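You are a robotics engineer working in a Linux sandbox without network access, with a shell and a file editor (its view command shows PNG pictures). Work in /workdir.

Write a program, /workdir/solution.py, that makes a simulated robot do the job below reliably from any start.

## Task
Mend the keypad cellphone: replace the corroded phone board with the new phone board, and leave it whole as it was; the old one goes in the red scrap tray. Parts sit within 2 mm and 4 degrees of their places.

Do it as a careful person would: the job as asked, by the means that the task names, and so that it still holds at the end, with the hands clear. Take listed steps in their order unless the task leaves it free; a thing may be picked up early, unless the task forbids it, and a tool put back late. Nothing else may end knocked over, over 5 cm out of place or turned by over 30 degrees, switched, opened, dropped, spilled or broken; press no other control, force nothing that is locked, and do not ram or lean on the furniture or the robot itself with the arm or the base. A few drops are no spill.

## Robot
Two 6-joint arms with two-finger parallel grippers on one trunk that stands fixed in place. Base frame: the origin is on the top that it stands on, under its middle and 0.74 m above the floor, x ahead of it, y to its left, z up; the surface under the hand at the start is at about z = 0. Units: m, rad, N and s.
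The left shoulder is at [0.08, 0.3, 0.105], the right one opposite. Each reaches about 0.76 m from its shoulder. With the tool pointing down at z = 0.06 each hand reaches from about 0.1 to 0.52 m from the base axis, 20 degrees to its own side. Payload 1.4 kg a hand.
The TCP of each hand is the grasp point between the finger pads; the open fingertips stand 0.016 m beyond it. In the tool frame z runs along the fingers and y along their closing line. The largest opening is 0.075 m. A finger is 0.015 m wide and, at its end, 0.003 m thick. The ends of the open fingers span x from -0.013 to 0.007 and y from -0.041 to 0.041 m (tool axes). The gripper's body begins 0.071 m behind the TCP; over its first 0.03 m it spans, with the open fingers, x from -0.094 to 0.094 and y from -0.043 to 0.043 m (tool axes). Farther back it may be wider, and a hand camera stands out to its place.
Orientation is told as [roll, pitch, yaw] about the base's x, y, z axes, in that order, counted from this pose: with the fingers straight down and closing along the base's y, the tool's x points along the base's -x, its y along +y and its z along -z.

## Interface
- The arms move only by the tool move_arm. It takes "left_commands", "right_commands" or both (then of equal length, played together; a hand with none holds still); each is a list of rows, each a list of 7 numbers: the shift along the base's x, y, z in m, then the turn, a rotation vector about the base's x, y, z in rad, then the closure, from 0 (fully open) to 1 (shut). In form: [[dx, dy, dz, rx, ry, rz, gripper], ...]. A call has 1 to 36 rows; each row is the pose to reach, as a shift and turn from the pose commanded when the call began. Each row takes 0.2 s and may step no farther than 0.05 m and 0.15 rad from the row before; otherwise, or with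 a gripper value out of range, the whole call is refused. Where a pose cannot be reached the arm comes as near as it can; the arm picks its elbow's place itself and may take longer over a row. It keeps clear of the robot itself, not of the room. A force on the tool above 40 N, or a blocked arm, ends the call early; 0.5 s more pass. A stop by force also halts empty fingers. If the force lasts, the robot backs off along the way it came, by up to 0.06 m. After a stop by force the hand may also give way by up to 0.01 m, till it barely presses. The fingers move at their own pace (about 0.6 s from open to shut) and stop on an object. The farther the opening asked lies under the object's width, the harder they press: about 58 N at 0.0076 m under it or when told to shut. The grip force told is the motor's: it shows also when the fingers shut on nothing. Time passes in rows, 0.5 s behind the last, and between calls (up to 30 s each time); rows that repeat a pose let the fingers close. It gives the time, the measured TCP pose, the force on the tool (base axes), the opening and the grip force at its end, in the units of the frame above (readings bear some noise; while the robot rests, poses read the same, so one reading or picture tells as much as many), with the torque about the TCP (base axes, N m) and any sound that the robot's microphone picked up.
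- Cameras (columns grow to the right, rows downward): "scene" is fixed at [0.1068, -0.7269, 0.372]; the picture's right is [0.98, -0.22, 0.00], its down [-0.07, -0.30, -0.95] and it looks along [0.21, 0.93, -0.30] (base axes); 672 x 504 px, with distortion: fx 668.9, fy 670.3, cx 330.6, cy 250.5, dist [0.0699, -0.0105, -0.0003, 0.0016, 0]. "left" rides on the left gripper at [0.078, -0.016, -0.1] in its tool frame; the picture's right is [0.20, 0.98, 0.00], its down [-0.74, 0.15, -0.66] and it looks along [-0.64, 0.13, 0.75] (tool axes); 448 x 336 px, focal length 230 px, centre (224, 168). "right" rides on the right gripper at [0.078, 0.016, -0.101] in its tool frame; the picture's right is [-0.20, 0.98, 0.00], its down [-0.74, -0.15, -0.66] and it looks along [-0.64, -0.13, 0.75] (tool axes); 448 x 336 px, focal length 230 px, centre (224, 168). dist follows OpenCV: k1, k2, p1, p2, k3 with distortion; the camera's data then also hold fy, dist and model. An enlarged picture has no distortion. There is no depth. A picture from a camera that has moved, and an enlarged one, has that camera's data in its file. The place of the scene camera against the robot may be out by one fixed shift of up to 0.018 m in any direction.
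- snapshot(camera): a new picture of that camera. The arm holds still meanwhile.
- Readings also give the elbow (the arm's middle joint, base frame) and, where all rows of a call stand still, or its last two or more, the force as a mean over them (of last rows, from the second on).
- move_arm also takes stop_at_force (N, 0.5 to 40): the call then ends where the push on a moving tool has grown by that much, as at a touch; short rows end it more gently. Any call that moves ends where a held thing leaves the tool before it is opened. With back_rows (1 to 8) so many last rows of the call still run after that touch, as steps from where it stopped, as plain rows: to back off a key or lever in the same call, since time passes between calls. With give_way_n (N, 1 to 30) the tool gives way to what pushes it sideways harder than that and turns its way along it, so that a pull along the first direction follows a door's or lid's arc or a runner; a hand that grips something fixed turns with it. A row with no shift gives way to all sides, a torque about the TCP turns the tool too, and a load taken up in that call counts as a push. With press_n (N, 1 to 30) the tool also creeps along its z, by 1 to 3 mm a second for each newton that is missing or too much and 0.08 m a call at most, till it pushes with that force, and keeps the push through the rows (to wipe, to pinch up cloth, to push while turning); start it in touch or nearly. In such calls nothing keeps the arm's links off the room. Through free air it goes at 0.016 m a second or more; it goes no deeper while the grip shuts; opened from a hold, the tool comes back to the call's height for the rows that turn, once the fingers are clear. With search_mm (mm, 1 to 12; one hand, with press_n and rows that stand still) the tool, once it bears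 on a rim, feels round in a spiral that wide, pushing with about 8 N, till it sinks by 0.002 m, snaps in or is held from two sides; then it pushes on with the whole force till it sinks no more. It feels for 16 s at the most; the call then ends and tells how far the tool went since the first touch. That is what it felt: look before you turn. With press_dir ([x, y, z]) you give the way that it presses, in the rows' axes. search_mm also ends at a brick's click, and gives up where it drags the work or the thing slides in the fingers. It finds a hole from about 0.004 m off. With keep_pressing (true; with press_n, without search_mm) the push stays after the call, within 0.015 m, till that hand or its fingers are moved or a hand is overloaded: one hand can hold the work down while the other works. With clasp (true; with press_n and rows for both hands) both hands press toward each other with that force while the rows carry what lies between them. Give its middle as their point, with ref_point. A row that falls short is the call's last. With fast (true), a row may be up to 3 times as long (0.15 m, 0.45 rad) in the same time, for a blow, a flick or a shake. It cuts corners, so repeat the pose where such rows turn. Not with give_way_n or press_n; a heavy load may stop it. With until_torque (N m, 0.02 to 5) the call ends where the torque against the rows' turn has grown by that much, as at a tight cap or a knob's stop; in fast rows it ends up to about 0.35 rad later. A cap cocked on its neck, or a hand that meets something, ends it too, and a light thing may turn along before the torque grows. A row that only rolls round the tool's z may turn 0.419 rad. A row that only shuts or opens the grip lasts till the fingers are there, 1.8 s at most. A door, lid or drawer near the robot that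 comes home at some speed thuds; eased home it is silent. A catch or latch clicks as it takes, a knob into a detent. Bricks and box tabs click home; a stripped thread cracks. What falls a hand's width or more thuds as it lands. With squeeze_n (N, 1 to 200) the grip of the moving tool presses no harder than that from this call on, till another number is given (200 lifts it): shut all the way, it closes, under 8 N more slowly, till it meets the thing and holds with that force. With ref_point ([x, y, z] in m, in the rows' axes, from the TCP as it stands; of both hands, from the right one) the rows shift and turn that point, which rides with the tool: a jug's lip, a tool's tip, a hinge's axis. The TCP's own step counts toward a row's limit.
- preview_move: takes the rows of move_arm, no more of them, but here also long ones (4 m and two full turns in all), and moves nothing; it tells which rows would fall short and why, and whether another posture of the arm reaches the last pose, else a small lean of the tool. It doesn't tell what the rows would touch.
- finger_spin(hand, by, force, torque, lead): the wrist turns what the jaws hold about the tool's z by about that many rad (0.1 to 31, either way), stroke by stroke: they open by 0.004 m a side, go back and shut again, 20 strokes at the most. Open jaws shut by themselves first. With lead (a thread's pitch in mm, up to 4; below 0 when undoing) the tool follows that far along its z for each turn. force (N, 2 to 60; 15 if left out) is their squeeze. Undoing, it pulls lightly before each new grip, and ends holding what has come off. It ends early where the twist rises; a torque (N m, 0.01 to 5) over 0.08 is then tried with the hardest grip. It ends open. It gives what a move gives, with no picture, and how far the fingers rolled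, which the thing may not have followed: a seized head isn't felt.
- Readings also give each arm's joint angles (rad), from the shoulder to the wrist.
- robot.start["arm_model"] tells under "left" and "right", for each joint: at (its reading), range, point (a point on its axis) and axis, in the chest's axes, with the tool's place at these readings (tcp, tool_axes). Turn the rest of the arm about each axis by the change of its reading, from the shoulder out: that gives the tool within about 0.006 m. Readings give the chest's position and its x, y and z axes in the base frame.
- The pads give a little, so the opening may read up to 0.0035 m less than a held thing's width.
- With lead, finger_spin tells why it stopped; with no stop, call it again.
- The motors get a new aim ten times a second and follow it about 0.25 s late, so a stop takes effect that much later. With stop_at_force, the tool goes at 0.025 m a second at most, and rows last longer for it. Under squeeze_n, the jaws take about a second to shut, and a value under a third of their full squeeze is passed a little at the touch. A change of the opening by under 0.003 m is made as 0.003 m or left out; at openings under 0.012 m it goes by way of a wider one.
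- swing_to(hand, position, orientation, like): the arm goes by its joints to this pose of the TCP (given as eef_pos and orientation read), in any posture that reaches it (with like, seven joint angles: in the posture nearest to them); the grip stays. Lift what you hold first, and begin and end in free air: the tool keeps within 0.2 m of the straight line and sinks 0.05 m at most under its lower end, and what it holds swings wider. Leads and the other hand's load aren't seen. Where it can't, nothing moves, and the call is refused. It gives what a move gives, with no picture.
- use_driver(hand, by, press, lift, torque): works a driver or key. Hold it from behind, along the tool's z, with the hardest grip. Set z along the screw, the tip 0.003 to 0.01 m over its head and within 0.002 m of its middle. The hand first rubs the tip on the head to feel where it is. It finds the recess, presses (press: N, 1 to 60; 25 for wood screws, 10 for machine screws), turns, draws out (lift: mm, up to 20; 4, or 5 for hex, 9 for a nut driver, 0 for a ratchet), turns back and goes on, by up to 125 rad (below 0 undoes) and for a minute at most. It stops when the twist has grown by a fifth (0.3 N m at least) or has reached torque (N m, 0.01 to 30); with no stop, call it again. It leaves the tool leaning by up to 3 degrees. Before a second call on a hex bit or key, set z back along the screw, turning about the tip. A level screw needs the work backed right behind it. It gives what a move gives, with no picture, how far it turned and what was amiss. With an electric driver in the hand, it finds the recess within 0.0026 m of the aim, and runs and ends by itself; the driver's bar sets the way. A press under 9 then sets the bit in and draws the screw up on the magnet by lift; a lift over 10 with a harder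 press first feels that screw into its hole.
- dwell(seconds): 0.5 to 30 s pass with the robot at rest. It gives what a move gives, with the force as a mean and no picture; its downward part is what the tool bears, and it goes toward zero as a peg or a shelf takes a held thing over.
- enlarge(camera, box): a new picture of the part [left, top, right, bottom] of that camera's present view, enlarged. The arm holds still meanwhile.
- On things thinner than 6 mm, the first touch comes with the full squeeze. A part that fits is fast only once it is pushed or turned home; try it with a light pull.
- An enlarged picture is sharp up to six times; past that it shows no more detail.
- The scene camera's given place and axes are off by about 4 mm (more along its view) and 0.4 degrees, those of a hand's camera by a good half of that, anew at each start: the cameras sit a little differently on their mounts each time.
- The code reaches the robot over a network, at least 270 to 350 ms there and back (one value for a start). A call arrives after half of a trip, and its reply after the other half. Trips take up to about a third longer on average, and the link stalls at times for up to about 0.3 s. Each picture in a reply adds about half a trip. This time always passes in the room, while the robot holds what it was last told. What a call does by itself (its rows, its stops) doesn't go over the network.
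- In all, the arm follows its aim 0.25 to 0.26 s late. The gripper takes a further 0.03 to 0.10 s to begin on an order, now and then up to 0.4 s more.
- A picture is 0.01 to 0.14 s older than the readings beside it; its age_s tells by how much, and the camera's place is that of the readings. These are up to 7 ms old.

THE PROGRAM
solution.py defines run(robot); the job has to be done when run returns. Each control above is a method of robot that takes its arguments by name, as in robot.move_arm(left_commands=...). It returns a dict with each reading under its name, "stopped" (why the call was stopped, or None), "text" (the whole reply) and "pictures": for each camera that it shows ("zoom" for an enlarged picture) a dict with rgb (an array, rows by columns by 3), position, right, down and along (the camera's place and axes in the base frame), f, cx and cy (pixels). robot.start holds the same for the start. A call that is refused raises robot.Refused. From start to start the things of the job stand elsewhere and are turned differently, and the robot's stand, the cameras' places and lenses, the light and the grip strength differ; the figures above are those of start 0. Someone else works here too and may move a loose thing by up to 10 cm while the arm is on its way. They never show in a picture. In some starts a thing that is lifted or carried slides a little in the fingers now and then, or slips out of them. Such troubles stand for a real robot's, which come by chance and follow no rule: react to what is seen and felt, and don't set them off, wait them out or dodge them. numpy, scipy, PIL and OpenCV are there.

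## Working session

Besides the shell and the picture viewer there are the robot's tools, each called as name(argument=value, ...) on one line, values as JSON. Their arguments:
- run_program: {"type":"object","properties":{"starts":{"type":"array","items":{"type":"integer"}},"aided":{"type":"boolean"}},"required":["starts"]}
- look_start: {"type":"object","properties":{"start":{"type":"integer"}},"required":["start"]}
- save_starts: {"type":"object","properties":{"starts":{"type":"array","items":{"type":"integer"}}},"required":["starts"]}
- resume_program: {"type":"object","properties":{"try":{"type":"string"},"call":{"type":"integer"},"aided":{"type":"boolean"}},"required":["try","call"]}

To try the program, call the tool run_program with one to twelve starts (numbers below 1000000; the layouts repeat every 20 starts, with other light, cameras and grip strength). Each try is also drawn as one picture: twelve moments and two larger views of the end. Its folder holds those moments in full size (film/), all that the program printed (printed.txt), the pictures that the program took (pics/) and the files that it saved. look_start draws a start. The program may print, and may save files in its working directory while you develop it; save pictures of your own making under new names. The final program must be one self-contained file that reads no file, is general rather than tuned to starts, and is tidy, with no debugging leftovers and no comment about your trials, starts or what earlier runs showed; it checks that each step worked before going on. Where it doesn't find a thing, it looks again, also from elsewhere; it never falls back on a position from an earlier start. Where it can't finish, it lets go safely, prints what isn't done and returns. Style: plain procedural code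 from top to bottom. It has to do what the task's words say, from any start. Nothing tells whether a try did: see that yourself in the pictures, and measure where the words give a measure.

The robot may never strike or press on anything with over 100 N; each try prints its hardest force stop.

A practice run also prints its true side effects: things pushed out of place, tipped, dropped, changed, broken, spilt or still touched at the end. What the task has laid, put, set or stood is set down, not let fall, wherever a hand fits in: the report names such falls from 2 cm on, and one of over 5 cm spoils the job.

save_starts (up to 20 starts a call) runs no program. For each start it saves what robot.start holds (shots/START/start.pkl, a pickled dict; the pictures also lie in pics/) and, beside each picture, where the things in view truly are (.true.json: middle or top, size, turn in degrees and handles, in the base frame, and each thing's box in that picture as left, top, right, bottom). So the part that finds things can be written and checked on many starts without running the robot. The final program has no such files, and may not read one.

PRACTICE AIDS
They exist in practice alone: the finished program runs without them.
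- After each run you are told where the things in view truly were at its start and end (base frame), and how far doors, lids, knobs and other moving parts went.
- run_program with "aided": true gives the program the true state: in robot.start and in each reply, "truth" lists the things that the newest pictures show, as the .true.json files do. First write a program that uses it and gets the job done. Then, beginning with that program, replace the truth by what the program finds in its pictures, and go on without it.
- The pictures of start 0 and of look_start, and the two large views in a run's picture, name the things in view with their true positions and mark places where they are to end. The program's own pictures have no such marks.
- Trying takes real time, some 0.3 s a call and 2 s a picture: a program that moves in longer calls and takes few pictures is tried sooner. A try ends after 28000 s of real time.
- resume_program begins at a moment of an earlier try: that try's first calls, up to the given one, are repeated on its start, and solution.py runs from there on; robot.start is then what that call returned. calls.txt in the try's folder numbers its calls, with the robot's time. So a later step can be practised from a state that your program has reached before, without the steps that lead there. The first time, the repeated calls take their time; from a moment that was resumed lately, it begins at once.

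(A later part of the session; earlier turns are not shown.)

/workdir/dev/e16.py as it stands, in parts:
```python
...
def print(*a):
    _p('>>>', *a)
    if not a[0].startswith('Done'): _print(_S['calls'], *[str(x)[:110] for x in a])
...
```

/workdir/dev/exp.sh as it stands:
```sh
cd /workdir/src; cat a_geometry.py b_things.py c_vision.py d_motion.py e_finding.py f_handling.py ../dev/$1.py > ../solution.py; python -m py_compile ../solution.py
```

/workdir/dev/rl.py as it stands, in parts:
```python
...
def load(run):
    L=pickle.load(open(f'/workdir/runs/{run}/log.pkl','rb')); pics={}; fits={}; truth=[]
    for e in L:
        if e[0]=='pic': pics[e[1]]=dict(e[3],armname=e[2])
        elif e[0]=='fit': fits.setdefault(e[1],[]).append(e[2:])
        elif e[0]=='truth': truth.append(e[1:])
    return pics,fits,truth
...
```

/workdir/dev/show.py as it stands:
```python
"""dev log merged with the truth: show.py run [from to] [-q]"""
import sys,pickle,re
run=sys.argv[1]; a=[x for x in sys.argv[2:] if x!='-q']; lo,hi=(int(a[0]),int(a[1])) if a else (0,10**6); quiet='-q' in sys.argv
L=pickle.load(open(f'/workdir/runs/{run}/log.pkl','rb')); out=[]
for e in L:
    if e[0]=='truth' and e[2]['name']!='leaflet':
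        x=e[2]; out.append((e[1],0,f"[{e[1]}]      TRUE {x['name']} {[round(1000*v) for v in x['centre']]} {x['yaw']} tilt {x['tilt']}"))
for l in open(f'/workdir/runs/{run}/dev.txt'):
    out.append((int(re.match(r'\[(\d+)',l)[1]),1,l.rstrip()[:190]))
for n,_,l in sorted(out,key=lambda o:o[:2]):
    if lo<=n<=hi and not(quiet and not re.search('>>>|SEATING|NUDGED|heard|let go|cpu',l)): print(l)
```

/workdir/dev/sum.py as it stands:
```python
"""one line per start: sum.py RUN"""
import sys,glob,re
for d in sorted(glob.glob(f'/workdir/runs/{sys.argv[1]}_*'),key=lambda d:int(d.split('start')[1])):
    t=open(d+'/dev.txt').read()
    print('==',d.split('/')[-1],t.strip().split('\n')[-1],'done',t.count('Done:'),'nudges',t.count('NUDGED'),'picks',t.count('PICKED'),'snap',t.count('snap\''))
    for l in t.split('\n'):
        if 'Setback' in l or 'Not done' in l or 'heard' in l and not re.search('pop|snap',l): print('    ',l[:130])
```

run_program(starts=[52,53,54,55,56,57,58,59,60,61,62,63], aided=true)

```text
start 52: the program ran to its end; ended at 648 s after 340 calls; force stops 0; side effects: none; picture: runs/032_start52/film.png
truly, at the start (base frame, m): new phone board middle [0.177, 0.367, 0.007], turned -109.0 degrees; blue back cover middle [0.275, 0.13, 0.028], turned -90.0 degrees; red scrap tray middle [0.258, -0.156, 0.013], turned -68.0 degrees; leaflet middle [0.513, 0.053, 0.133], turned -89.0 degrees
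truly, at the end (base frame, m): blue back cover middle [0.275, 0.13, 0.028], turned -90.0 degrees; corroded phone board middle [0.258, -0.157, 0.011], turned -68.0 degrees; scrap top [0.258, -0.156, 0.004], turned -68.0 degrees; red scrap tray middle [0.258, -0.156, 0.013], turned -68.0 degrees
93 Setback: the scrap tray stands elsewhere.

start 53: the program ran to its end; ended at 490 s after 274 calls; force stops 0; side effects: none; picture: runs/032_start53/film.png
truly, at the start (base frame, m): new phone board middle [0.238, 0.209, 0.007], turned 74.0 degrees; blue back cover middle [0.325, 0.13, 0.028], turned -90.0 degrees; scrap top [0.317, -0.068, 0.004], turned -101.0 degrees; leaflet middle [0.522, 0.084, 0.133], turned -89.0 degrees; red scrap tray middle [0.317, -0.068, 0.013], turned -101.0 degrees
truly, at the end (base frame, m): blue back cover middle [0.325, 0.13, 0.028], turned -90.0 degrees; corroded phone board middle [0.317, -0.07, 0.011], turned -101.0 degrees; scrap top [0.317, -0.068, 0.004], turned -101.0 degrees

start 54: the program ran to its end; ended at 546 s after 304 calls; force stops 0; side effects: none; picture: runs/032_start54/film.png
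truly, at the start (base frame, m): new phone board middle [0.227, 0.139, 0.007], turned 25.0 degrees; blue back cover middle [0.375, 0.18, 0.028], turned -90.0 degrees; scrap top [0.435, -0.097, 0.004], turned -111.0 degrees; leaflet middle [0.596, 0.24, 0.133], turned -93.0 degrees; red scrap tray middle [0.435, -0.097, 0.013], turned -111.0 degrees
truly, at the end (base frame, m): blue back cover middle [0.375, 0.18, 0.028], turned -90.0 degrees; corroded phone board middle [0.439, -0.087, 0.011], turned -110.0 degrees; scrap top [0.435, -0.097, 0.004], turned -111.0 degrees

start 55: the program ran to its end; ended at 643 s after 362 calls; force stops 0; side effects: none; picture: runs/032_start55/film.png
truly, at the start (base frame, m): new phone board middle [0.502, 0.358, 0.007], turned 25.0 degrees; blue back cover middle [0.375, 0.08, 0.028], turned -90.0 degrees; scrap top [0.362, -0.196, 0.004], turned -126.0 degrees; red scrap tray middle [0.362, -0.196, 0.013], turned -126.0 degrees; leaflet middle [0.582, -0.051, 0.133], turned -91.0 degrees
truly, at the end (base frame, m): blue back cover middle [0.375, 0.08, 0.028], turned -90.0 degrees; corroded phone board middle [0.36, -0.197, 0.011], turned -126.0 degrees; scrap top [0.359, -0.198, 0.004], turned -126.0 degrees; red scrap tray middle [0.359, -0.198, 0.013], turned -126.0 degrees
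145 Setback: the new board is not where it was.
194 Setback: the new board has slid in the fingers.

start 56: the program ran to its end; ended at 503 s after 279 calls; force stops 0; side effects: none; picture: runs/032_start56/film.png
truly, at the start (base frame, m): new phone board middle [0.374, 0.34, 0.007], turned -58.0 degrees; blue back cover middle [0.375, 0.13, 0.028], turned -90.0 degrees; scrap top [0.328, -0.111, 0.004], turned -124.0 degrees; leaflet middle [0.582, 0.183, 0.133], turned -97.0 degrees; red scrap tray middle [0.328, -0.111, 0.013], turned -124.0 degrees
truly, at the end (base frame, m): blue back cover middle [0.375, 0.13, 0.028], turned -90.0 degrees; corroded phone board middle [0.325, -0.111, 0.011], turned -124.0 degrees; scrap top [0.328, -0.111, 0.004], turned -124.0 degrees

start 57: the program ran to its end; ended at 539 s after 297 calls; force stops 0; side effects: none; picture: runs/032_start57/film.png
truly, at the start (base frame, m): new phone board middle [0.278, 0.13, 0.007], turned -101.0 degrees; blue back cover middle [0.375, 0.13, 0.028], turned -90.0 degrees; scrap top [0.406, -0.123, 0.004], turned -110.0 degrees; leaflet middle [0.553, 0.216, 0.133], turned -98.0 degrees; red scrap tray middle [0.406, -0.123, 0.013], turned -110.0 degrees
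truly, at the end (base frame, m): blue back cover middle [0.375, 0.13, 0.028], turned -90.0 degrees; corroded phone board middle [0.404, -0.119, 0.011], turned -110.0 degrees; scrap top [0.406, -0.123, 0.004], turned -110.0 degrees

start 58: the program ran to its end; ended at 593 s after 327 calls; force stops 0; side effects: none; picture: runs/032_start58/film.png
truly, at the start (base frame, m): new phone board middle [0.304, 0.243, 0.007], turned 60.0 degrees; blue back cover middle [0.375, 0.08, 0.028], turned -90.0 degrees; scrap top [0.375, -0.116, 0.004], turned -96.0 degrees; red scrap tray middle [0.375, -0.116, 0.013], turned -96.0 degrees; leaflet middle [0.581, 0.064, 0.133], turned -87.0 degrees
truly, at the end (base frame, m): blue back cover middle [0.375, 0.08, 0.028], turned -90.0 degrees; corroded phone board middle [0.372, -0.115, 0.011], turned -97.0 degrees; scrap top [0.375, -0.116, 0.004], turned -96.0 degrees
125 Setback: the right arm was stopped (stopped in row 1 (right hand): the held thing left the tool; the commanded

start 59: the program ran to its end; ended at 548 s after 305 calls; force stops 0; side effects: none; picture: runs/032_start59/film.png
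truly, at the start (base frame, m): new phone board middle [0.28, 0.469, 0.007], turned -173.0 degrees; blue back cover middle [0.375, 0.18, 0.028], turned -90.0 degrees; leaflet middle [0.576, 0.218, 0.133], turned -85.0 degrees; red scrap tray middle [0.302, -0.098, 0.013], turned -57.0 degrees
truly, at the end (base frame, m): blue back cover middle [0.375, 0.18, 0.028], turned -90.0 degrees; corroded phone board middle [0.301, -0.098, 0.011], turned -57.0 degrees; scrap top [0.302, -0.098, 0.004], turned -57.0 degrees

start 60: the program ran to its end; ended at 515 s after 289 calls; force stops 0; side effects: none; picture: runs/032_start60/film.png
truly, at the start (base frame, m): new phone board middle [0.285, 0.206, 0.007], turned 59.0 degrees; blue back cover middle [0.375, 0.03, 0.028], turned -90.0 degrees; scrap top [0.264, -0.092, 0.004], turned -95.0 degrees; red scrap tray middle [0.264, -0.092, 0.013], turned -95.0 degrees; leaflet middle [0.612, 0.045, 0.133], turned -87.0 degrees
truly, at the end (base frame, m): blue back cover middle [0.375, 0.03, 0.028], turned -90.0 degrees; corroded phone board middle [0.266, -0.099, 0.011], turned -95.0 degrees; scrap top [0.264, -0.092, 0.004], turned -95.0 degrees

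start 61: the program ran to its end; ended at 464 s after 261 calls; force stops 0; side effects: none; picture: runs/032_start61/film.png
truly, at the start (base frame, m): new phone board middle [0.245, 0.451, 0.007], turned 40.0 degrees; blue back cover middle [0.375, 0.23, 0.028], turned -90.0 degrees; scrap top [0.324, 0.042, 0.004], turned -101.0 degrees; leaflet middle [0.607, 0.268, 0.133], turned -93.0 degrees; red scrap tray middle [0.324, 0.042, 0.013], turned -101.0 degrees
truly, at the end (base frame, m): blue back cover middle [0.375, 0.23, 0.028], turned -90.0 degrees; corroded phone board middle [0.321, 0.04, 0.011], turned -101.0 degrees; scrap top [0.324, 0.042, 0.004], turned -101.0 degrees

start 62: the program ran to its end; ended at 556 s after 305 calls; force stops 0; side effects: none; picture: runs/032_start62/film.png
truly, at the start (base frame, m): new phone board middle [0.318, 0.179, 0.007], turned -8.0 degrees; blue back cover middle [0.375, -0.02, 0.028], turned -90.0 degrees; scrap top [0.388, -0.221, 0.004], turned -99.0 degrees; red scrap tray middle [0.388, -0.221, 0.013], turned -99.0 degrees; leaflet middle [0.608, -0.164, 0.133], turned -93.0 degrees
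truly, at the end (base frame, m): blue back cover middle [0.375, -0.02, 0.028], turned -90.0 degrees; corroded phone board middle [0.386, -0.222, 0.011], turned -100.0 degrees; scrap top [0.388, -0.221, 0.004], turned -99.0 degrees; red scrap tray middle [0.388, -0.221, 0.013], turned -99.0 degrees

start 63: the program ran to its end; ended at 553 s after 301 calls; force stops 0; side effects: none; picture: runs/032_start63/film.png
truly, at the start (base frame, m): new phone board middle [0.352, 0.289, 0.007], turned -114.0 degrees; blue back cover middle [0.375, 0.08, 0.028], turned -90.0 degrees; red scrap tray middle [0.254, -0.14, 0.013], turned -95.0 degrees; leaflet middle [0.585, 0.026, 0.133], turned -87.0 degrees
truly, at the end (base frame, m): blue back cover middle [0.375, 0.08, 0.028], turned -90.0 degrees; corroded phone board middle [0.254, -0.14, 0.011], turned -94.0 degrees; red scrap tray middle [0.254, -0.14, 0.013], turned -95.0 degrees
```

```bash
cd /workdir && cat > dev/inner.py <<'E'
import glob,pickle,sys,numpy as np
for d in sorted(sum((glob.glob(f'/workdir/runs/{r}_*') for r in sys.argv[1:]),[])):
    last={}
    for e in pickle.load(open(d+'/log.pkl','rb')):
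        if e[0]=='truth': last[e[2]['name']]=e[2]
    c=np.array(last['blue back cover']['centre'])
    print(d[14:],*[f"{k.split()[0]} {np.round((np.array(last[k]['centre'])-c*[1,1,0])*1000).astype(int)} {last[k]['yaw']} t{last[k]['tilt']} |" for k in last if k in('new phone board','white battery')], [k for k in last if 'batt' in k and k!='white battery'])
E
python dev/inner.py 026 027 028 032; python dev/sum.py 032; python dev/show.py 032_start55 118 200 | grep -v "fit[0-9]" | cut -c1-160
```

```text
026_start22 new [ 0  0 25] -90.0 t0 | white [  0 -14  28] -90.0 t0 | []
026_start27 new [ 0  0 25] -90.0 t0 | white [  0 -14  28] -90.0 t0 | ['silver battery']
026_start30 new [-1  1 25] -90.0 t0 | white [ -1 -13  28] -90.0 t0 | []
026_start31 new [ 0  0 25] -90.0 t0 | white [ -1 -14  28] -90.0 t0 | []
026_start33 new [ 0 -1 25] -90.0 t0 | white [  0 -15  28] -90.0 t0 | []
026_start36 new [ 0  0 25] -90.0 t0 | white [  0 -15  28] -90.0 t0 | []
027_start40 new [ 1  0 25] -90.0 t0 | white [  0 -14  28] -90.0 t0 | []
027_start41 new [ 0  1 25] -90.0 t0 | white [  0 -13  28] -89.0 t0 | []
027_start42 new [ 0  0 25] -90.0 t0 | white [  0 -14  28] -90.0 t0 | []
027_start43 new [134 -87  25] -90.0 t0 | white [-63 147   4] -86.0 t0 | []
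027_start44 new [ 1  1 25] -90.0 t0 | white [  1 -13  28] -90.0 t0 | []
027_start45 new [ 0 -1 25] -90.0 t0 | white [  0 -15  28] -90.0 t0 | []
027_start46 new [ 1  0 25] -90.0 t0 | white [  1 -13  28] -90.0 t0 | []
027_start47 new [ 0 -1 25] -90.0 t0 | white [  1 -15  28] -90.0 t0 | ['silver battery']
027_start48 new [ 1  0 25] -90.0 t0 | white [  0 -14  28] -90.0 t0 | []
027_start49 new [ 0  0 25] -90.0 t0 | white [  0 -14  28] -90.0 t0 | []
027_start50 new [ 0 -1 25] -90.0 t0 | white [  0 -15  28] -90.0 t0 | []
027_start51 new [ 0 -1 25] -90.0 t0 | white [  0 -15  28] -90.0 t0 | []
028_start43 new [ 0  0 25] -90.0 t0 | white [  0 -15  28] -90.0 t0 | []
028_start44 new [-1  0 25] -90.0 t0 | white [ -1 -14  28] -90.0 t0 | []
028_start50 new [ 0 -1 25] -90.0 t0 | white [ -1 -15  28] -90.0 t0 | []
032_start52 new [ 0  0 25] -90.0 t0 | white [  0 -14  28] -90.0 t0 | []
032_start53 new [ 0 -1 25] -90.0 t0 | white [ -1 -15  28] -91.0 t0 | []
032_start54 new [ 0  1 25] -90.0 t0 | white [  1 -13  28] -90.0 t0 | []
032_start55 new [ 0  0 25] -90.0 t0 | white [  0 -14  28] -90.0 t0 | []
032_start56 new [ 0  0 25] -90.0 t0 | white [  0 -14  28] -90.0 t0 | []
032_start57 new [ 1  1 25] -90.0 t0 | white [  0 -14  28] -90.0 t0 | []
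032_start58 new [ 1  0 25] -90.0 t0 | white [  0 -14  28] -90.0 t0 | []
032_start59 new [ 0 -1 25] -90.0 t0 | white [  0 -15  28] -90.0 t0 | ['silver battery']
032_start60 new [ 0 -1 25] -90.0 t0 | white [  0 -15  28] -90.0 t0 | []
032_start61 new [ 1  0 25] -90.0 t0 | white [  1 -14  28] -90.0 t0 | []
032_start62 new [-1  0 25] -90.0 t0 | white [ -1 -14  28] -90.0 t0 | []
032_start63 new [ 0  0 25] -90.0 t0 | white [  1 -14  28] -90.0 t0 | []
== 032_start52 [340 648s] cpu 75 real 653 done 7 nudges 0 picks 8 snap 1
     [93 213s] >>> Setback: the scrap tray stands elsewhere.
== 032_start53 [274 490s] cpu 68 real 556 done 7 nudges 0 picks 6 snap 1
== 032_start54 [304 546s] cpu 64 real 567 done 7 nudges 1 picks 7 snap 1
== 032_start55 [362 643s] cpu 74 real 645 done 7 nudges 0 picks 8 snap 1
     [145 297s] >>> Setback: the new board is not where it was.
     [194 379s] >>> Setback: the new board has slid in the fingers.
== 032_start56 [279 503s] cpu 61 real 539 done 7 nudges 0 picks 6 snap 1
== 032_start57 [297 539s] cpu 65 real 573 done 7 nudges 1 picks 7 snap 1
== 032_start58 [327 593s] cpu 65 real 591 done 7 nudges 2 picks 7 snap 1
     [125 259s] >>> Setback: the right arm was stopped (stopped in row 1 (right hand): the held thing left the tool; the commanded pose
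== 032_start59 [305 548s] cpu 70 real 586 done 7 nudges 1 picks 7 snap 1
== 032_start60 [289 514s] cpu 63 real 548 done 7 nudges 0 picks 6 snap 1
== 032_start61 [261 464s] cpu 60 real 509 done 7 nudges 0 picks 6 snap 1
== 032_start62 [305 556s] cpu 63 real 566 done 7 nudges 0 picks 7 snap 1
== 032_start63 [301 553s] cpu 66 real 576 done 7 nudges 1 picks 7 snap 1
[118 245s]   look right corroded board [246.4 -78.    0. ] -86.7 skew [  14.9 -109.5   -4.4]
[120 249s]       settle 2.0 1.5 [-0.  -0.4 -1.4] [ 8.2 -5.8  0.3]
[121 249s]   look right corroded board [246.  -78.2   0. ] -86.7 skew [  16.9 -107.1   -4.5]
[121 249s]       settle 0.7 [ 0.3 -0.3 -0.6] [ 9.  -8.8  0. ]
[126 258s] PICKED right corroded board hold 1 [-0.1 -0.   0.3  0.   6.6  0. ] 0.0371
[128]      TRUE corroded phone board [352, -187, 61] -126.0 tilt 1
[128 261s]   in hand [-0.3 -0.2  0.3 -0.3  3.9 -2.3] w 0.0371
[128 261s]     spot scrap tray share 0.96 score 108 at [ 363.  -205.6   -5.8] 51 tilt 0.035
[130]      TRUE corroded phone board [363, -195, 62] -126.0 tilt 1
[130 264s]   in hand [-0.4 -0.2  0.3  0.5  4.3 -2.9] w 0.0371
[131 268s]       settle 0.5 [-0.3  0.4 -0. ] [ 2.1  1.6 -0.1]
[132 270s]   let go corroded board [ 362.4 -205.4    2.2] F [3.7 2.  5.7]
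[136]      TRUE corroded phone board [362, -195, 11] -126.0 tilt 0
[136 276s]     spot corroded board share 0.83 score 159 at [ 361.9 -205.6    3.2] -129 tilt 0.034
[136 276s]   look right corroded board [ 364.8 -206.3    4. ] -129.1 skew [  -1.7 -135.6   -3.5]
[137 276s]     spot scrap tray share 0.98 score 149 at [ 365.1 -206.1   -3.1] 51 tilt 0.019
[137 276s]   look right scrap tray [ 364.1 -204.5   -0. ] 50.8 skew [  17.4 -131.7   -0.3]
[137 276s] >>> Done: put the corroded board in the scrap tray
[140 286s]   preview every row is in reach
[142 291s]     spot new board share 0.90 score 220 at [501.2 352.6  -4.7] 19 tilt 0.008
[142 291s]   look left new board [501.9 352.3   0. ] 19.0 skew [-35.6 -15.7  -1.1]
[144 297s]       settle 3.3 0.6 [-0.3 -0.3  0.4] [4.1 3.6 0.6]
[145]      TRUE new phone board [563, 332, 7] 25.0 tilt 0
[145 297s] >>> Setback: the new board is not where it was.
[150 305s]     spot new board share 0.79 score 165 at [558.9 309.5   2.5] 18 tilt 0.027
[151 305s]   preview every row is in reach
[152 311s]     force [-14.7   0.3  -4.8] at [506.1 293.3  95.6] lead [ 1.  -2.2 -7.1 -0.2 24.   7.6]
[153 311s]     spot new board share 0.89 score 210 at [564.8 324.8   0.6] 19 tilt 0.007
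[153 311s]   look left new board [564.2 324.4   0. ] 18.7 skew [-40.2  -9.8  -1.3]
[160 324s]       settle 7.1 6.0 3.3 11.7 9.6 8.4 7.9 [7.8 0.3 1.1] [-26.3  93.7   1.2]
[161 324s]   look left new board [561.9 328.    0. ] 18.8 skew [-50.8 -11.7  -0.9]
[163 329s]       settle 4.7 1.2 [ 0.5 -0.7  0.9] [-3.  37.2 -0.4]
[164 329s]   look left new board [560.9 328.5   0. ] 18.7 skew [-46.  -13.2  -1. ]
[176 348s]       settle 2.7 2.9 2.1 10.5 6.1 7.1 3.7 8.9 4.2 2.5 3.4 4.0 1.3 [ 0.4 -1.2  0.4] [-18.5  26.7   3. ]
[181 355s]     force [13.2  1.   1.3] at [527.6 316.5  45.4] lead [  4.9  -0.2  16.3  -2.4 -50.9  -4.1]
[182 357s] PICKED left new board hold 0 [-0.6  0.  -1.4  0.  30.2  0. ] 0.0371
[187]      TRUE new phone board [381, 81, 50] -87.0 tilt 20
[187]      TRUE corroded phone board [360, -197, 11] -126.0 tilt 0
[187]      TRUE red scrap tray [359, -198, 13] -126.0 tilt 0
[187 367s]   in hand [ -7.7  -0.3  -9.8  15.7 365.7   3.6] w 0.0376
[187 367s]   error [ -5.2   3.6  28.9  31.1 336.8   9.7] F [ 0.9 -1.9 -0.7]
[193 379s]       settle 2.5 4.5 2.1 2.9 2.5 0.6 [-0.6  0.1  0. ] [-16.3   3.4   0.3]
[194]      TRUE new phone board [377, 78, 37] -88.0 tilt 3
[194 379s]   in hand [ -7.9  -0.4  -9.5  18.3 368.3   2.4] w 0.0375
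[194 379s]   error [-1.4 -0.1 15.  -1.9 17.8 -1.8] F [-1.9  0.5 -1.4]
[194 379s] >>> Setback: the new board has slid in the fingers.
[197 384s]   free spot [360. 500.] -60
[200]      TRUE new phone board [365, 507, 61] -52.0 tilt 2
[200 390s]   in hand [ -7.9  -0.4  -9.5  18.3 368.3   2.4] w 0.0375
```

```bash
cd /workdir && cat > /tmp/s.py <<'E'
import pickle,numpy as np
np.set_printoptions(precision=0,suppress=True,linewidth=200)
for e in pickle.load(open('/workdir/runs/032_start55/log.pkl','rb')):
    if e[0]=='play' and 131<=e[1]<=142:
        print(e[1],e[2],'from',e[3]*1000,'to',e[5]*1000,'F',e[6],'at',e[7][:3,3]*1000,len(e[4]))
    if e[0]=='truth' and 'tray' in e[2]['name']: print(e[1],e[2]['centre'])
E
python /tmp/s.py; ls runs/032_start55/film
```

```text
6 [0.362, -0.196, 0.013]
131 right from [ 423.  552. 1312. 1386. 1585. -469.] to [ 423.  573. 1437. 1243. 1585. -473.] F [-2.  0.  0.] at [ 384. -179.   38.] 8
132 right from [ 423.  573. 1437. 1243. 1585. -473.] to [ 422.  582. 1477. 1192. 1583. -473.] F [4. 2. 6.] at [ 384. -179.   25.] 8
133 right from [ 422.  582. 1477. 1192. 1583. -473.] to [ 424.  582. 1479. 1191. 1585. -473.] F [2. 1. 1.] at [ 383. -179.   24.] 5
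134 right from [ 424.  582. 1479. 1191. 1585. -473.] to [ 424.  537. 1286. 1423. 1585. -473.] F [-1. -1. -2.] at [ 382. -179.   90.] 9
135 right from [ 424.  537. 1286. 1423. 1585. -473.] to [ 396.  463. 1383. 1397. 1583. -492.] F [2. 1. 1.] at [ 371. -195.   93.] 4
139 right from [ 396.  463. 1383. 1397. 1583. -492.] to [-1051.   183.  1638.  1456.  1578.  -428.] F [-1.  2. -1.] at [ 167. -525.  129.] 13
141 left from [-1036.    75.  1715.  1364.  1601.  -428.] to [ -80.  701.  997. 1451. 1600.  250.] F [-8.  0. -3.] at [456. 326.  89.] 15
187 [0.359, -0.198, 0.013]
00_0s.png
01_27s.png
02_74s.png
03_98s.png
04_125s.png
05_158s.png
06_221s.png
07_275s.png
08_342s.png
09_422s.png
10_580s.png
11_643s.png
```

View /workdir/runs/032_start55/film.png

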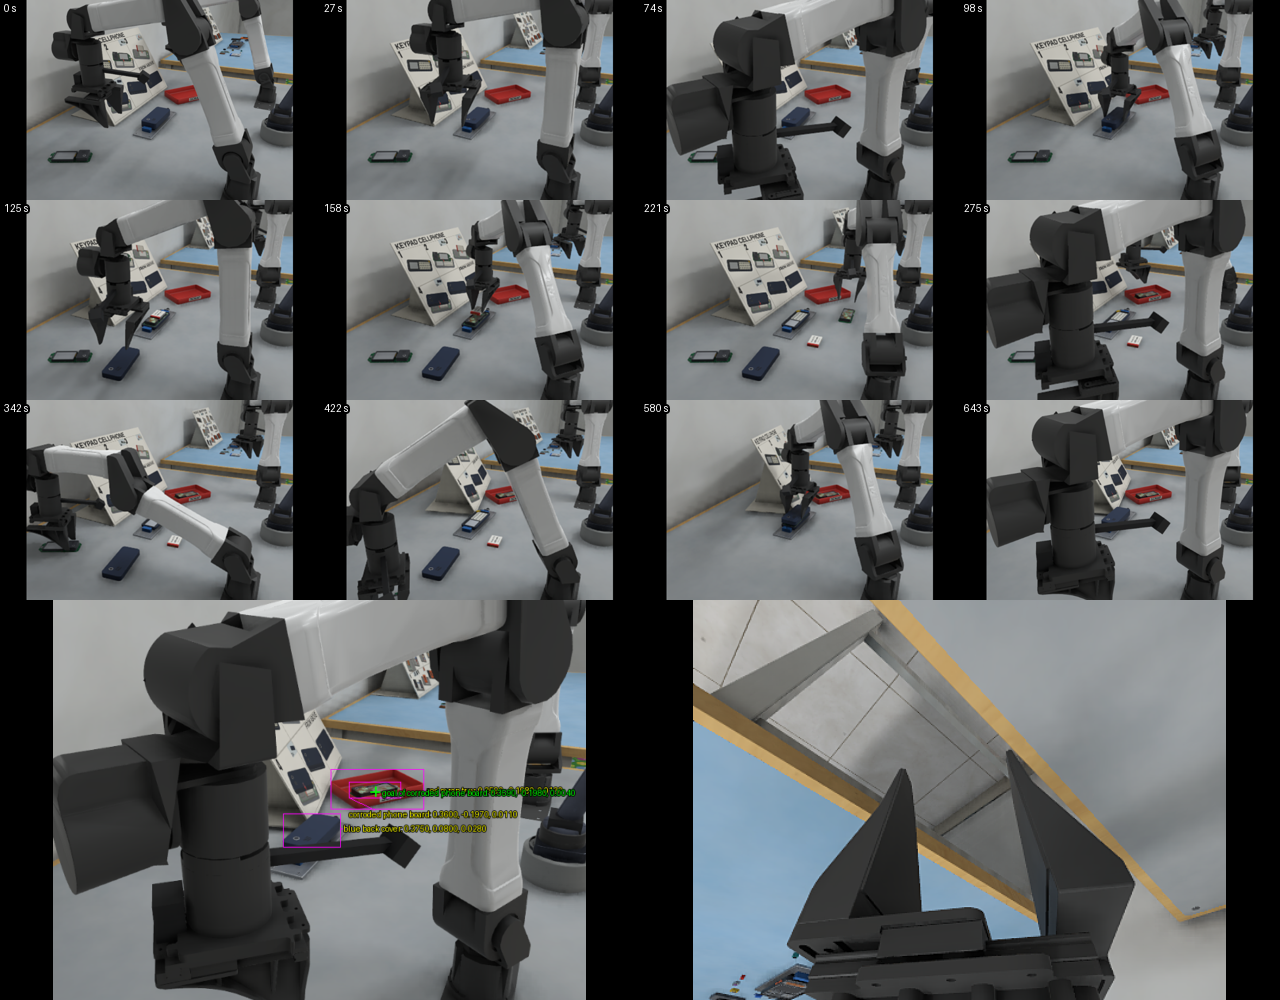

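```bash
cd /workdir && sed -n 136,147p runs/032_start55/calls.txt; printf '\ndef run(robot):\n    robot.dwell(seconds=0.5)\n' > dev/e17.py; sh dev/exp.sh e17
```

```text
136 276.5 s snapshot
137 278.8 s snapshot
138 284.5 s move_arm
139 286.5 s move_arm
140 286.9 s preview_move
141 290.7 s move_arm
142 291.0 s snapshot
143 295.8 s move_arm
144 297.2 s move_arm
145 297.6 s enlarge
146 300.4 s move_arm
147 301.5 s swing_to
```

resume_program(try="032_start55", call=139, aided=true)

```text
start 55: the program ran to its end; ended at 288 s after 1 calls; force stops 0; side effects: none; picture: runs/033_start55/film.png
truly, at the start (base frame, m): new phone board middle [0.502, 0.358, 0.007], turned 25.0 degrees; blue back cover middle [0.375, 0.08, 0.028], turned -90.0 degrees; scrap top [0.362, -0.196, 0.004], turned -126.0 degrees; red scrap tray middle [0.362, -0.196, 0.013], turned -126.0 degrees; leaflet middle [0.582, -0.051, 0.133], turned -91.0 degrees
truly, at the end (base frame, m): new phone board middle [0.502, 0.358, 0.007], turned 25.0 degrees; white battery middle [0.272, 0.164, 0.004], turned -84.0 degrees; blue back cover middle [0.357, 0.323, 0.007], turned -84.0 degrees; corroded phone board middle [0.362, -0.195, 0.011], turned -126.0 degrees; scrap top [0.362, -0.196, 0.004], turned -126.0 degrees; red scrap tray middle [0.362, -0.196, 0.013], turned -126.0 degrees
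```

resume_program(try="032_start55", call=144, aided=true)

```text
start 55: the program ran to its end; ended at 299 s after 1 calls; force stops 0; side effects: none; picture: runs/034_start55/film.png
truly, at the start (base frame, m): new phone board middle [0.502, 0.358, 0.007], turned 25.0 degrees; blue back cover middle [0.375, 0.08, 0.028], turned -90.0 degrees; scrap top [0.362, -0.196, 0.004], turned -126.0 degrees; red scrap tray middle [0.362, -0.196, 0.013], turned -126.0 degrees; leaflet middle [0.582, -0.051, 0.133], turned -91.0 degrees
truly, at the end (base frame, m): new phone board middle [0.563, 0.332, 0.007], turned 25.0 degrees; white battery middle [0.272, 0.164, 0.004], turned -84.0 degrees; blue back cover middle [0.357, 0.323, 0.007], turned -84.0 degrees; leaflet middle [0.582, -0.051, 0.133], turned -91.0 degrees; red scrap tray middle [0.362, -0.196, 0.013], turned -126.0 degrees
```

```bash
cd /workdir && cat > /tmp/s.py <<'E'
import pickle,numpy as np
np.set_printoptions(precision=0,suppress=True,linewidth=200)
for e in pickle.load(open('/workdir/runs/032_start55/log.pkl','rb')):
    if e[0]=='play' and (142<=e[1]<=153 or 176<=e[1]<=188):
        print(e[1],e[2],'from',e[3]*1000,'to',e[5]*1000,'F',e[6],'at',e[7][:3,3]*1000,len(e[4]))
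    if e[0]=='truth' and ('tray' in e[2]['name'] or 'leaf' in e[2]['name']): print(e[1],e[2]['name'],e[2]['centre'],e[2]['yaw'],e[2].get('size'))
E
python /tmp/s.py
```

```text
6 red scrap tray [0.362, -0.196, 0.013] -126.0 [0.17, 0.11, 0.025]
6 leaflet [0.582, -0.051, 0.133] -91.0 [0.42, 0.193, 0.265]
143 left from [ -80.  701.  997. 1451. 1600.  250.] to [-111.  769. 1074. 1306. 1606.  220.] F [-4. -1. -0.] at [469. 342.  45.] 8
144 left from [-111.  769. 1074. 1306. 1606.  220.] to [-110.  776. 1074. 1303. 1602.  220.] F [4. 0. 1.] at [469. 341.  42.] 3
146 left from [-110.  776. 1074. 1303. 1602.  220.] to [-110.  778.  867. 1495. 1602.  220.] F [-6. -1. -1.] at [470. 341.  93.] 8
149 left from [-110.  778.  855. 1503. 1602.  220.] to [ -88.  298. 1389. 1467. 1605.   26.] F [4. 1. 2.] at [360. 331. 148.] 7
152 left from [ -88.  298. 1389. 1467. 1605.   26.] to [  -4.  854.  709. 1479. 1602.  312.] F [-15.   0.  -5.] at [506. 293.  96.] 9
176 left from [ -41. 1165.  437. 1531. 1628.  281.] to [ -39. 1152.  445. 1529. 1634.  283.] F [ 5. -0.  1.] at [529. 316.  23.] 3
177 left from [ -39. 1152.  445. 1529. 1634.  283.] to [ -39. 1152.  446. 1530. 1632.  283.] F [6. 0. 2.] at [529. 316.  23.] 7
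178 left from [ -39. 1152.  446. 1530. 1632.  283.] to [ -38. 1141.  462. 1523. 1634.  283.] F [12.  1. -0.] at [528. 316.  25.] 1
179 left from [ -38. 1141.  462. 1523. 1634.  283.] to [ -38. 1118.  497. 1510. 1634.  283.] F [ 1.  1. -2.] at [527. 316.  27.] 1
180 left from [ -38. 1118.  497. 1510. 1634.  283.] to [ -39. 1108.  490. 1509. 1634.  283.] F [11.  1. -1.] at [529. 316.  33.] 1
181 left from [ -39. 1108.  490. 1509. 1634.  283.] to [ -39. 1064.  523. 1501. 1634.  283.] F [13.  1.  1.] at [528. 316.  45.] 1
182 left from [ -39. 1064.  523. 1501. 1634.  283.] to [ -40. 1004.  512. 1519. 1634.  283.] F [-5. -0. -4.] at [528. 317.  75.] 6
183 left from [ -40. 1004.  512. 1519. 1634.  283.] to [ -40.  998.  528. 1510. 1634.  283.] F [11.  1.  2.] at [527. 317.  72.] 4
184 left from [ -40.  998.  528. 1510. 1634.  283.] to [ -40.  998.  518. 1513. 1635.  283.] F [10.  1.  2.] at [528. 317.  75.] 4
186 left from [ -40.  998.  518. 1513. 1635.  283.] to [  645.   464.  1428.  1216.  1593. -1035.] F [ 1. -2. -1.] at [385. 108.  78.] 15
187 leaflet [0.55, -0.148, 0.136] -74.0 [0.42, 0.193, 0.265]
187 red scrap tray [0.359, -0.198, 0.013] -126.0 [0.17, 0.11, 0.025]
188 left from [  645.   464.  1428.  1216.  1593. -1035.] to [  502.   359.  1674.   981.  1271. -1168.] F [ 2. -2. -0.] at [382. 112.  49.] 14
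```

```bash
cd /workdir && python - <<'E'
import cv2,numpy as np
f=['06_221s','08_342s','09_422s','10_580s']
i=[cv2.imread(f'runs/032_start55/film/{n}.png') for n in f]
cv2.imwrite('/tmp/m.png',np.vstack([np.hstack(i[:2]),np.hstack(i[2:])]))
E
```

```text
(no output)
```

View /tmp/m.png

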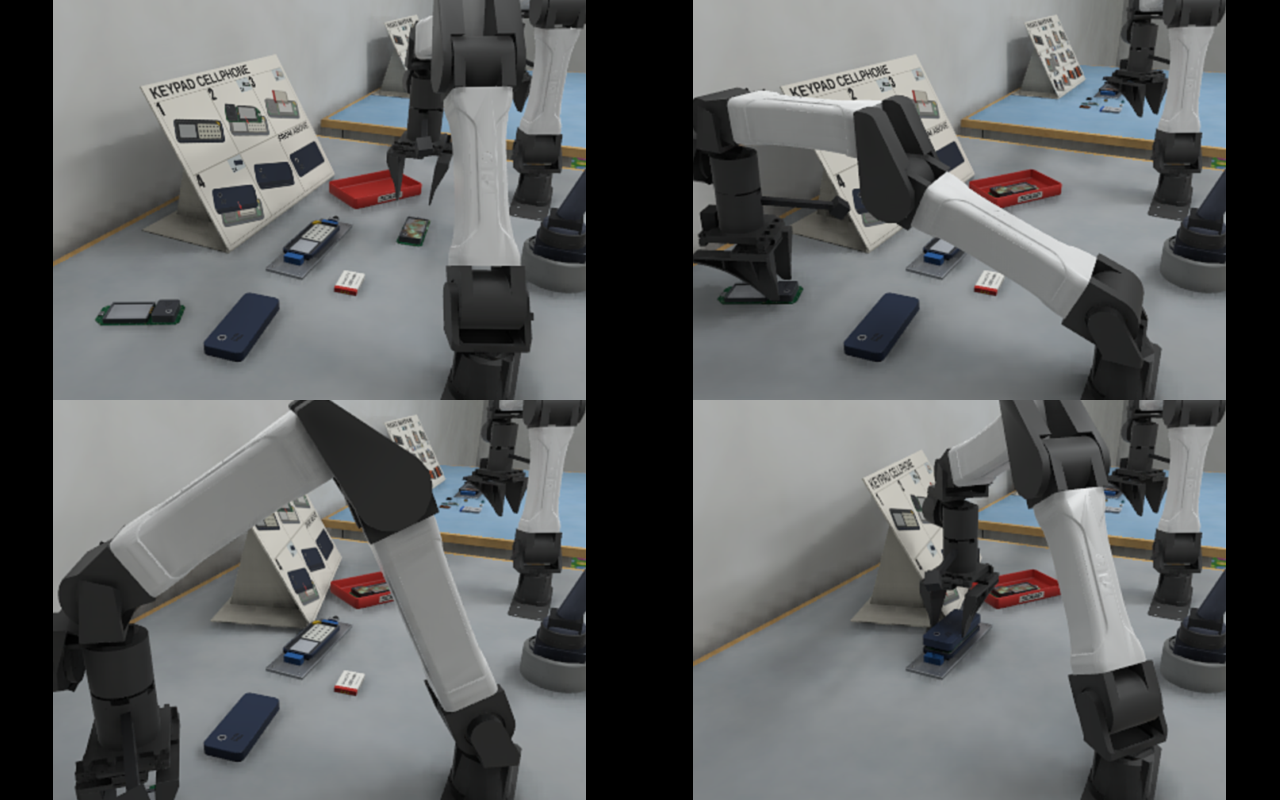

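resume_program(try="032_start55", call=184, aided=true)

```text
start 55: the program ran to its end; ended at 362 s after 1 calls; force stops 0; side effects: kp board is still touched; picture: runs/035_start55/film.png
truly, at the start (base frame, m): new phone board middle [0.502, 0.358, 0.007], turned 25.0 degrees; blue back cover middle [0.375, 0.08, 0.028], turned -90.0 degrees; scrap top [0.362, -0.196, 0.004], turned -126.0 degrees; red scrap tray middle [0.362, -0.196, 0.013], turned -126.0 degrees; leaflet middle [0.582, -0.051, 0.133], turned -91.0 degrees
truly, at the end (base frame, m): new phone board middle [0.563, 0.333, 0.063], turned 25.0 degrees; white battery middle [0.272, 0.164, 0.004], turned -84.0 degrees; blue back cover middle [0.357, 0.323, 0.007], turned -84.0 degrees; corroded phone board middle [0.362, -0.195, 0.011], turned -126.0 degrees; scrap top [0.362, -0.196, 0.004], turned -126.0 degrees; leaflet middle [0.582, -0.051, 0.133], turned -91.0 degrees; red scrap tray middle [0.362, -0.196, 0.013], turned -126.0 degrees
```

```bash
cd /workdir && cat > dev/leaf.py <<'E'
import glob,pickle,sys,numpy as np
for d in sorted(sum((glob.glob(f'/workdir/runs/{r}_*') for r in sys.argv[1:]),[])):
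    try: L=pickle.load(open(d+'/log.pkl','rb'))
    except Exception: continue
    for name in ('leaflet','red scrap tray'):
        T=[(e[1],e[2]['centre'],e[2]['yaw']) for e in L if e[0]=='truth' and e[2]['name']==name]
        if len(T)>1: print(d[14:],name,T[0],T[1],T[-1])
E
python dev/leaf.py 017 018 019 026 027 028 031 032
```

```text
018_start10 leaflet (6, [0.56, 0.076, 0.133], -102.0) (192, [0.561, 0.075, 0.133], -101.0) (192, [0.561, 0.075, 0.133], -101.0)
026_start33 red scrap tray (6, [0.317, -0.068, 0.013], -101.0) (110, [0.318, -0.068, 0.013], -101.0) (110, [0.318, -0.068, 0.013], -101.0)
031_start10 leaflet (6, [0.56, 0.076, 0.133], -102.0) (133, [0.563, 0.074, 0.133], -101.0) (133, [0.563, 0.074, 0.133], -101.0)
032_start55 leaflet (6, [0.582, -0.051, 0.133], -91.0) (187, [0.55, -0.148, 0.136], -74.0) (187, [0.55, -0.148, 0.136], -74.0)
032_start55 red scrap tray (6, [0.362, -0.196, 0.013], -126.0) (187, [0.359, -0.198, 0.013], -126.0) (187, [0.359, -0.198, 0.013], -126.0)
```

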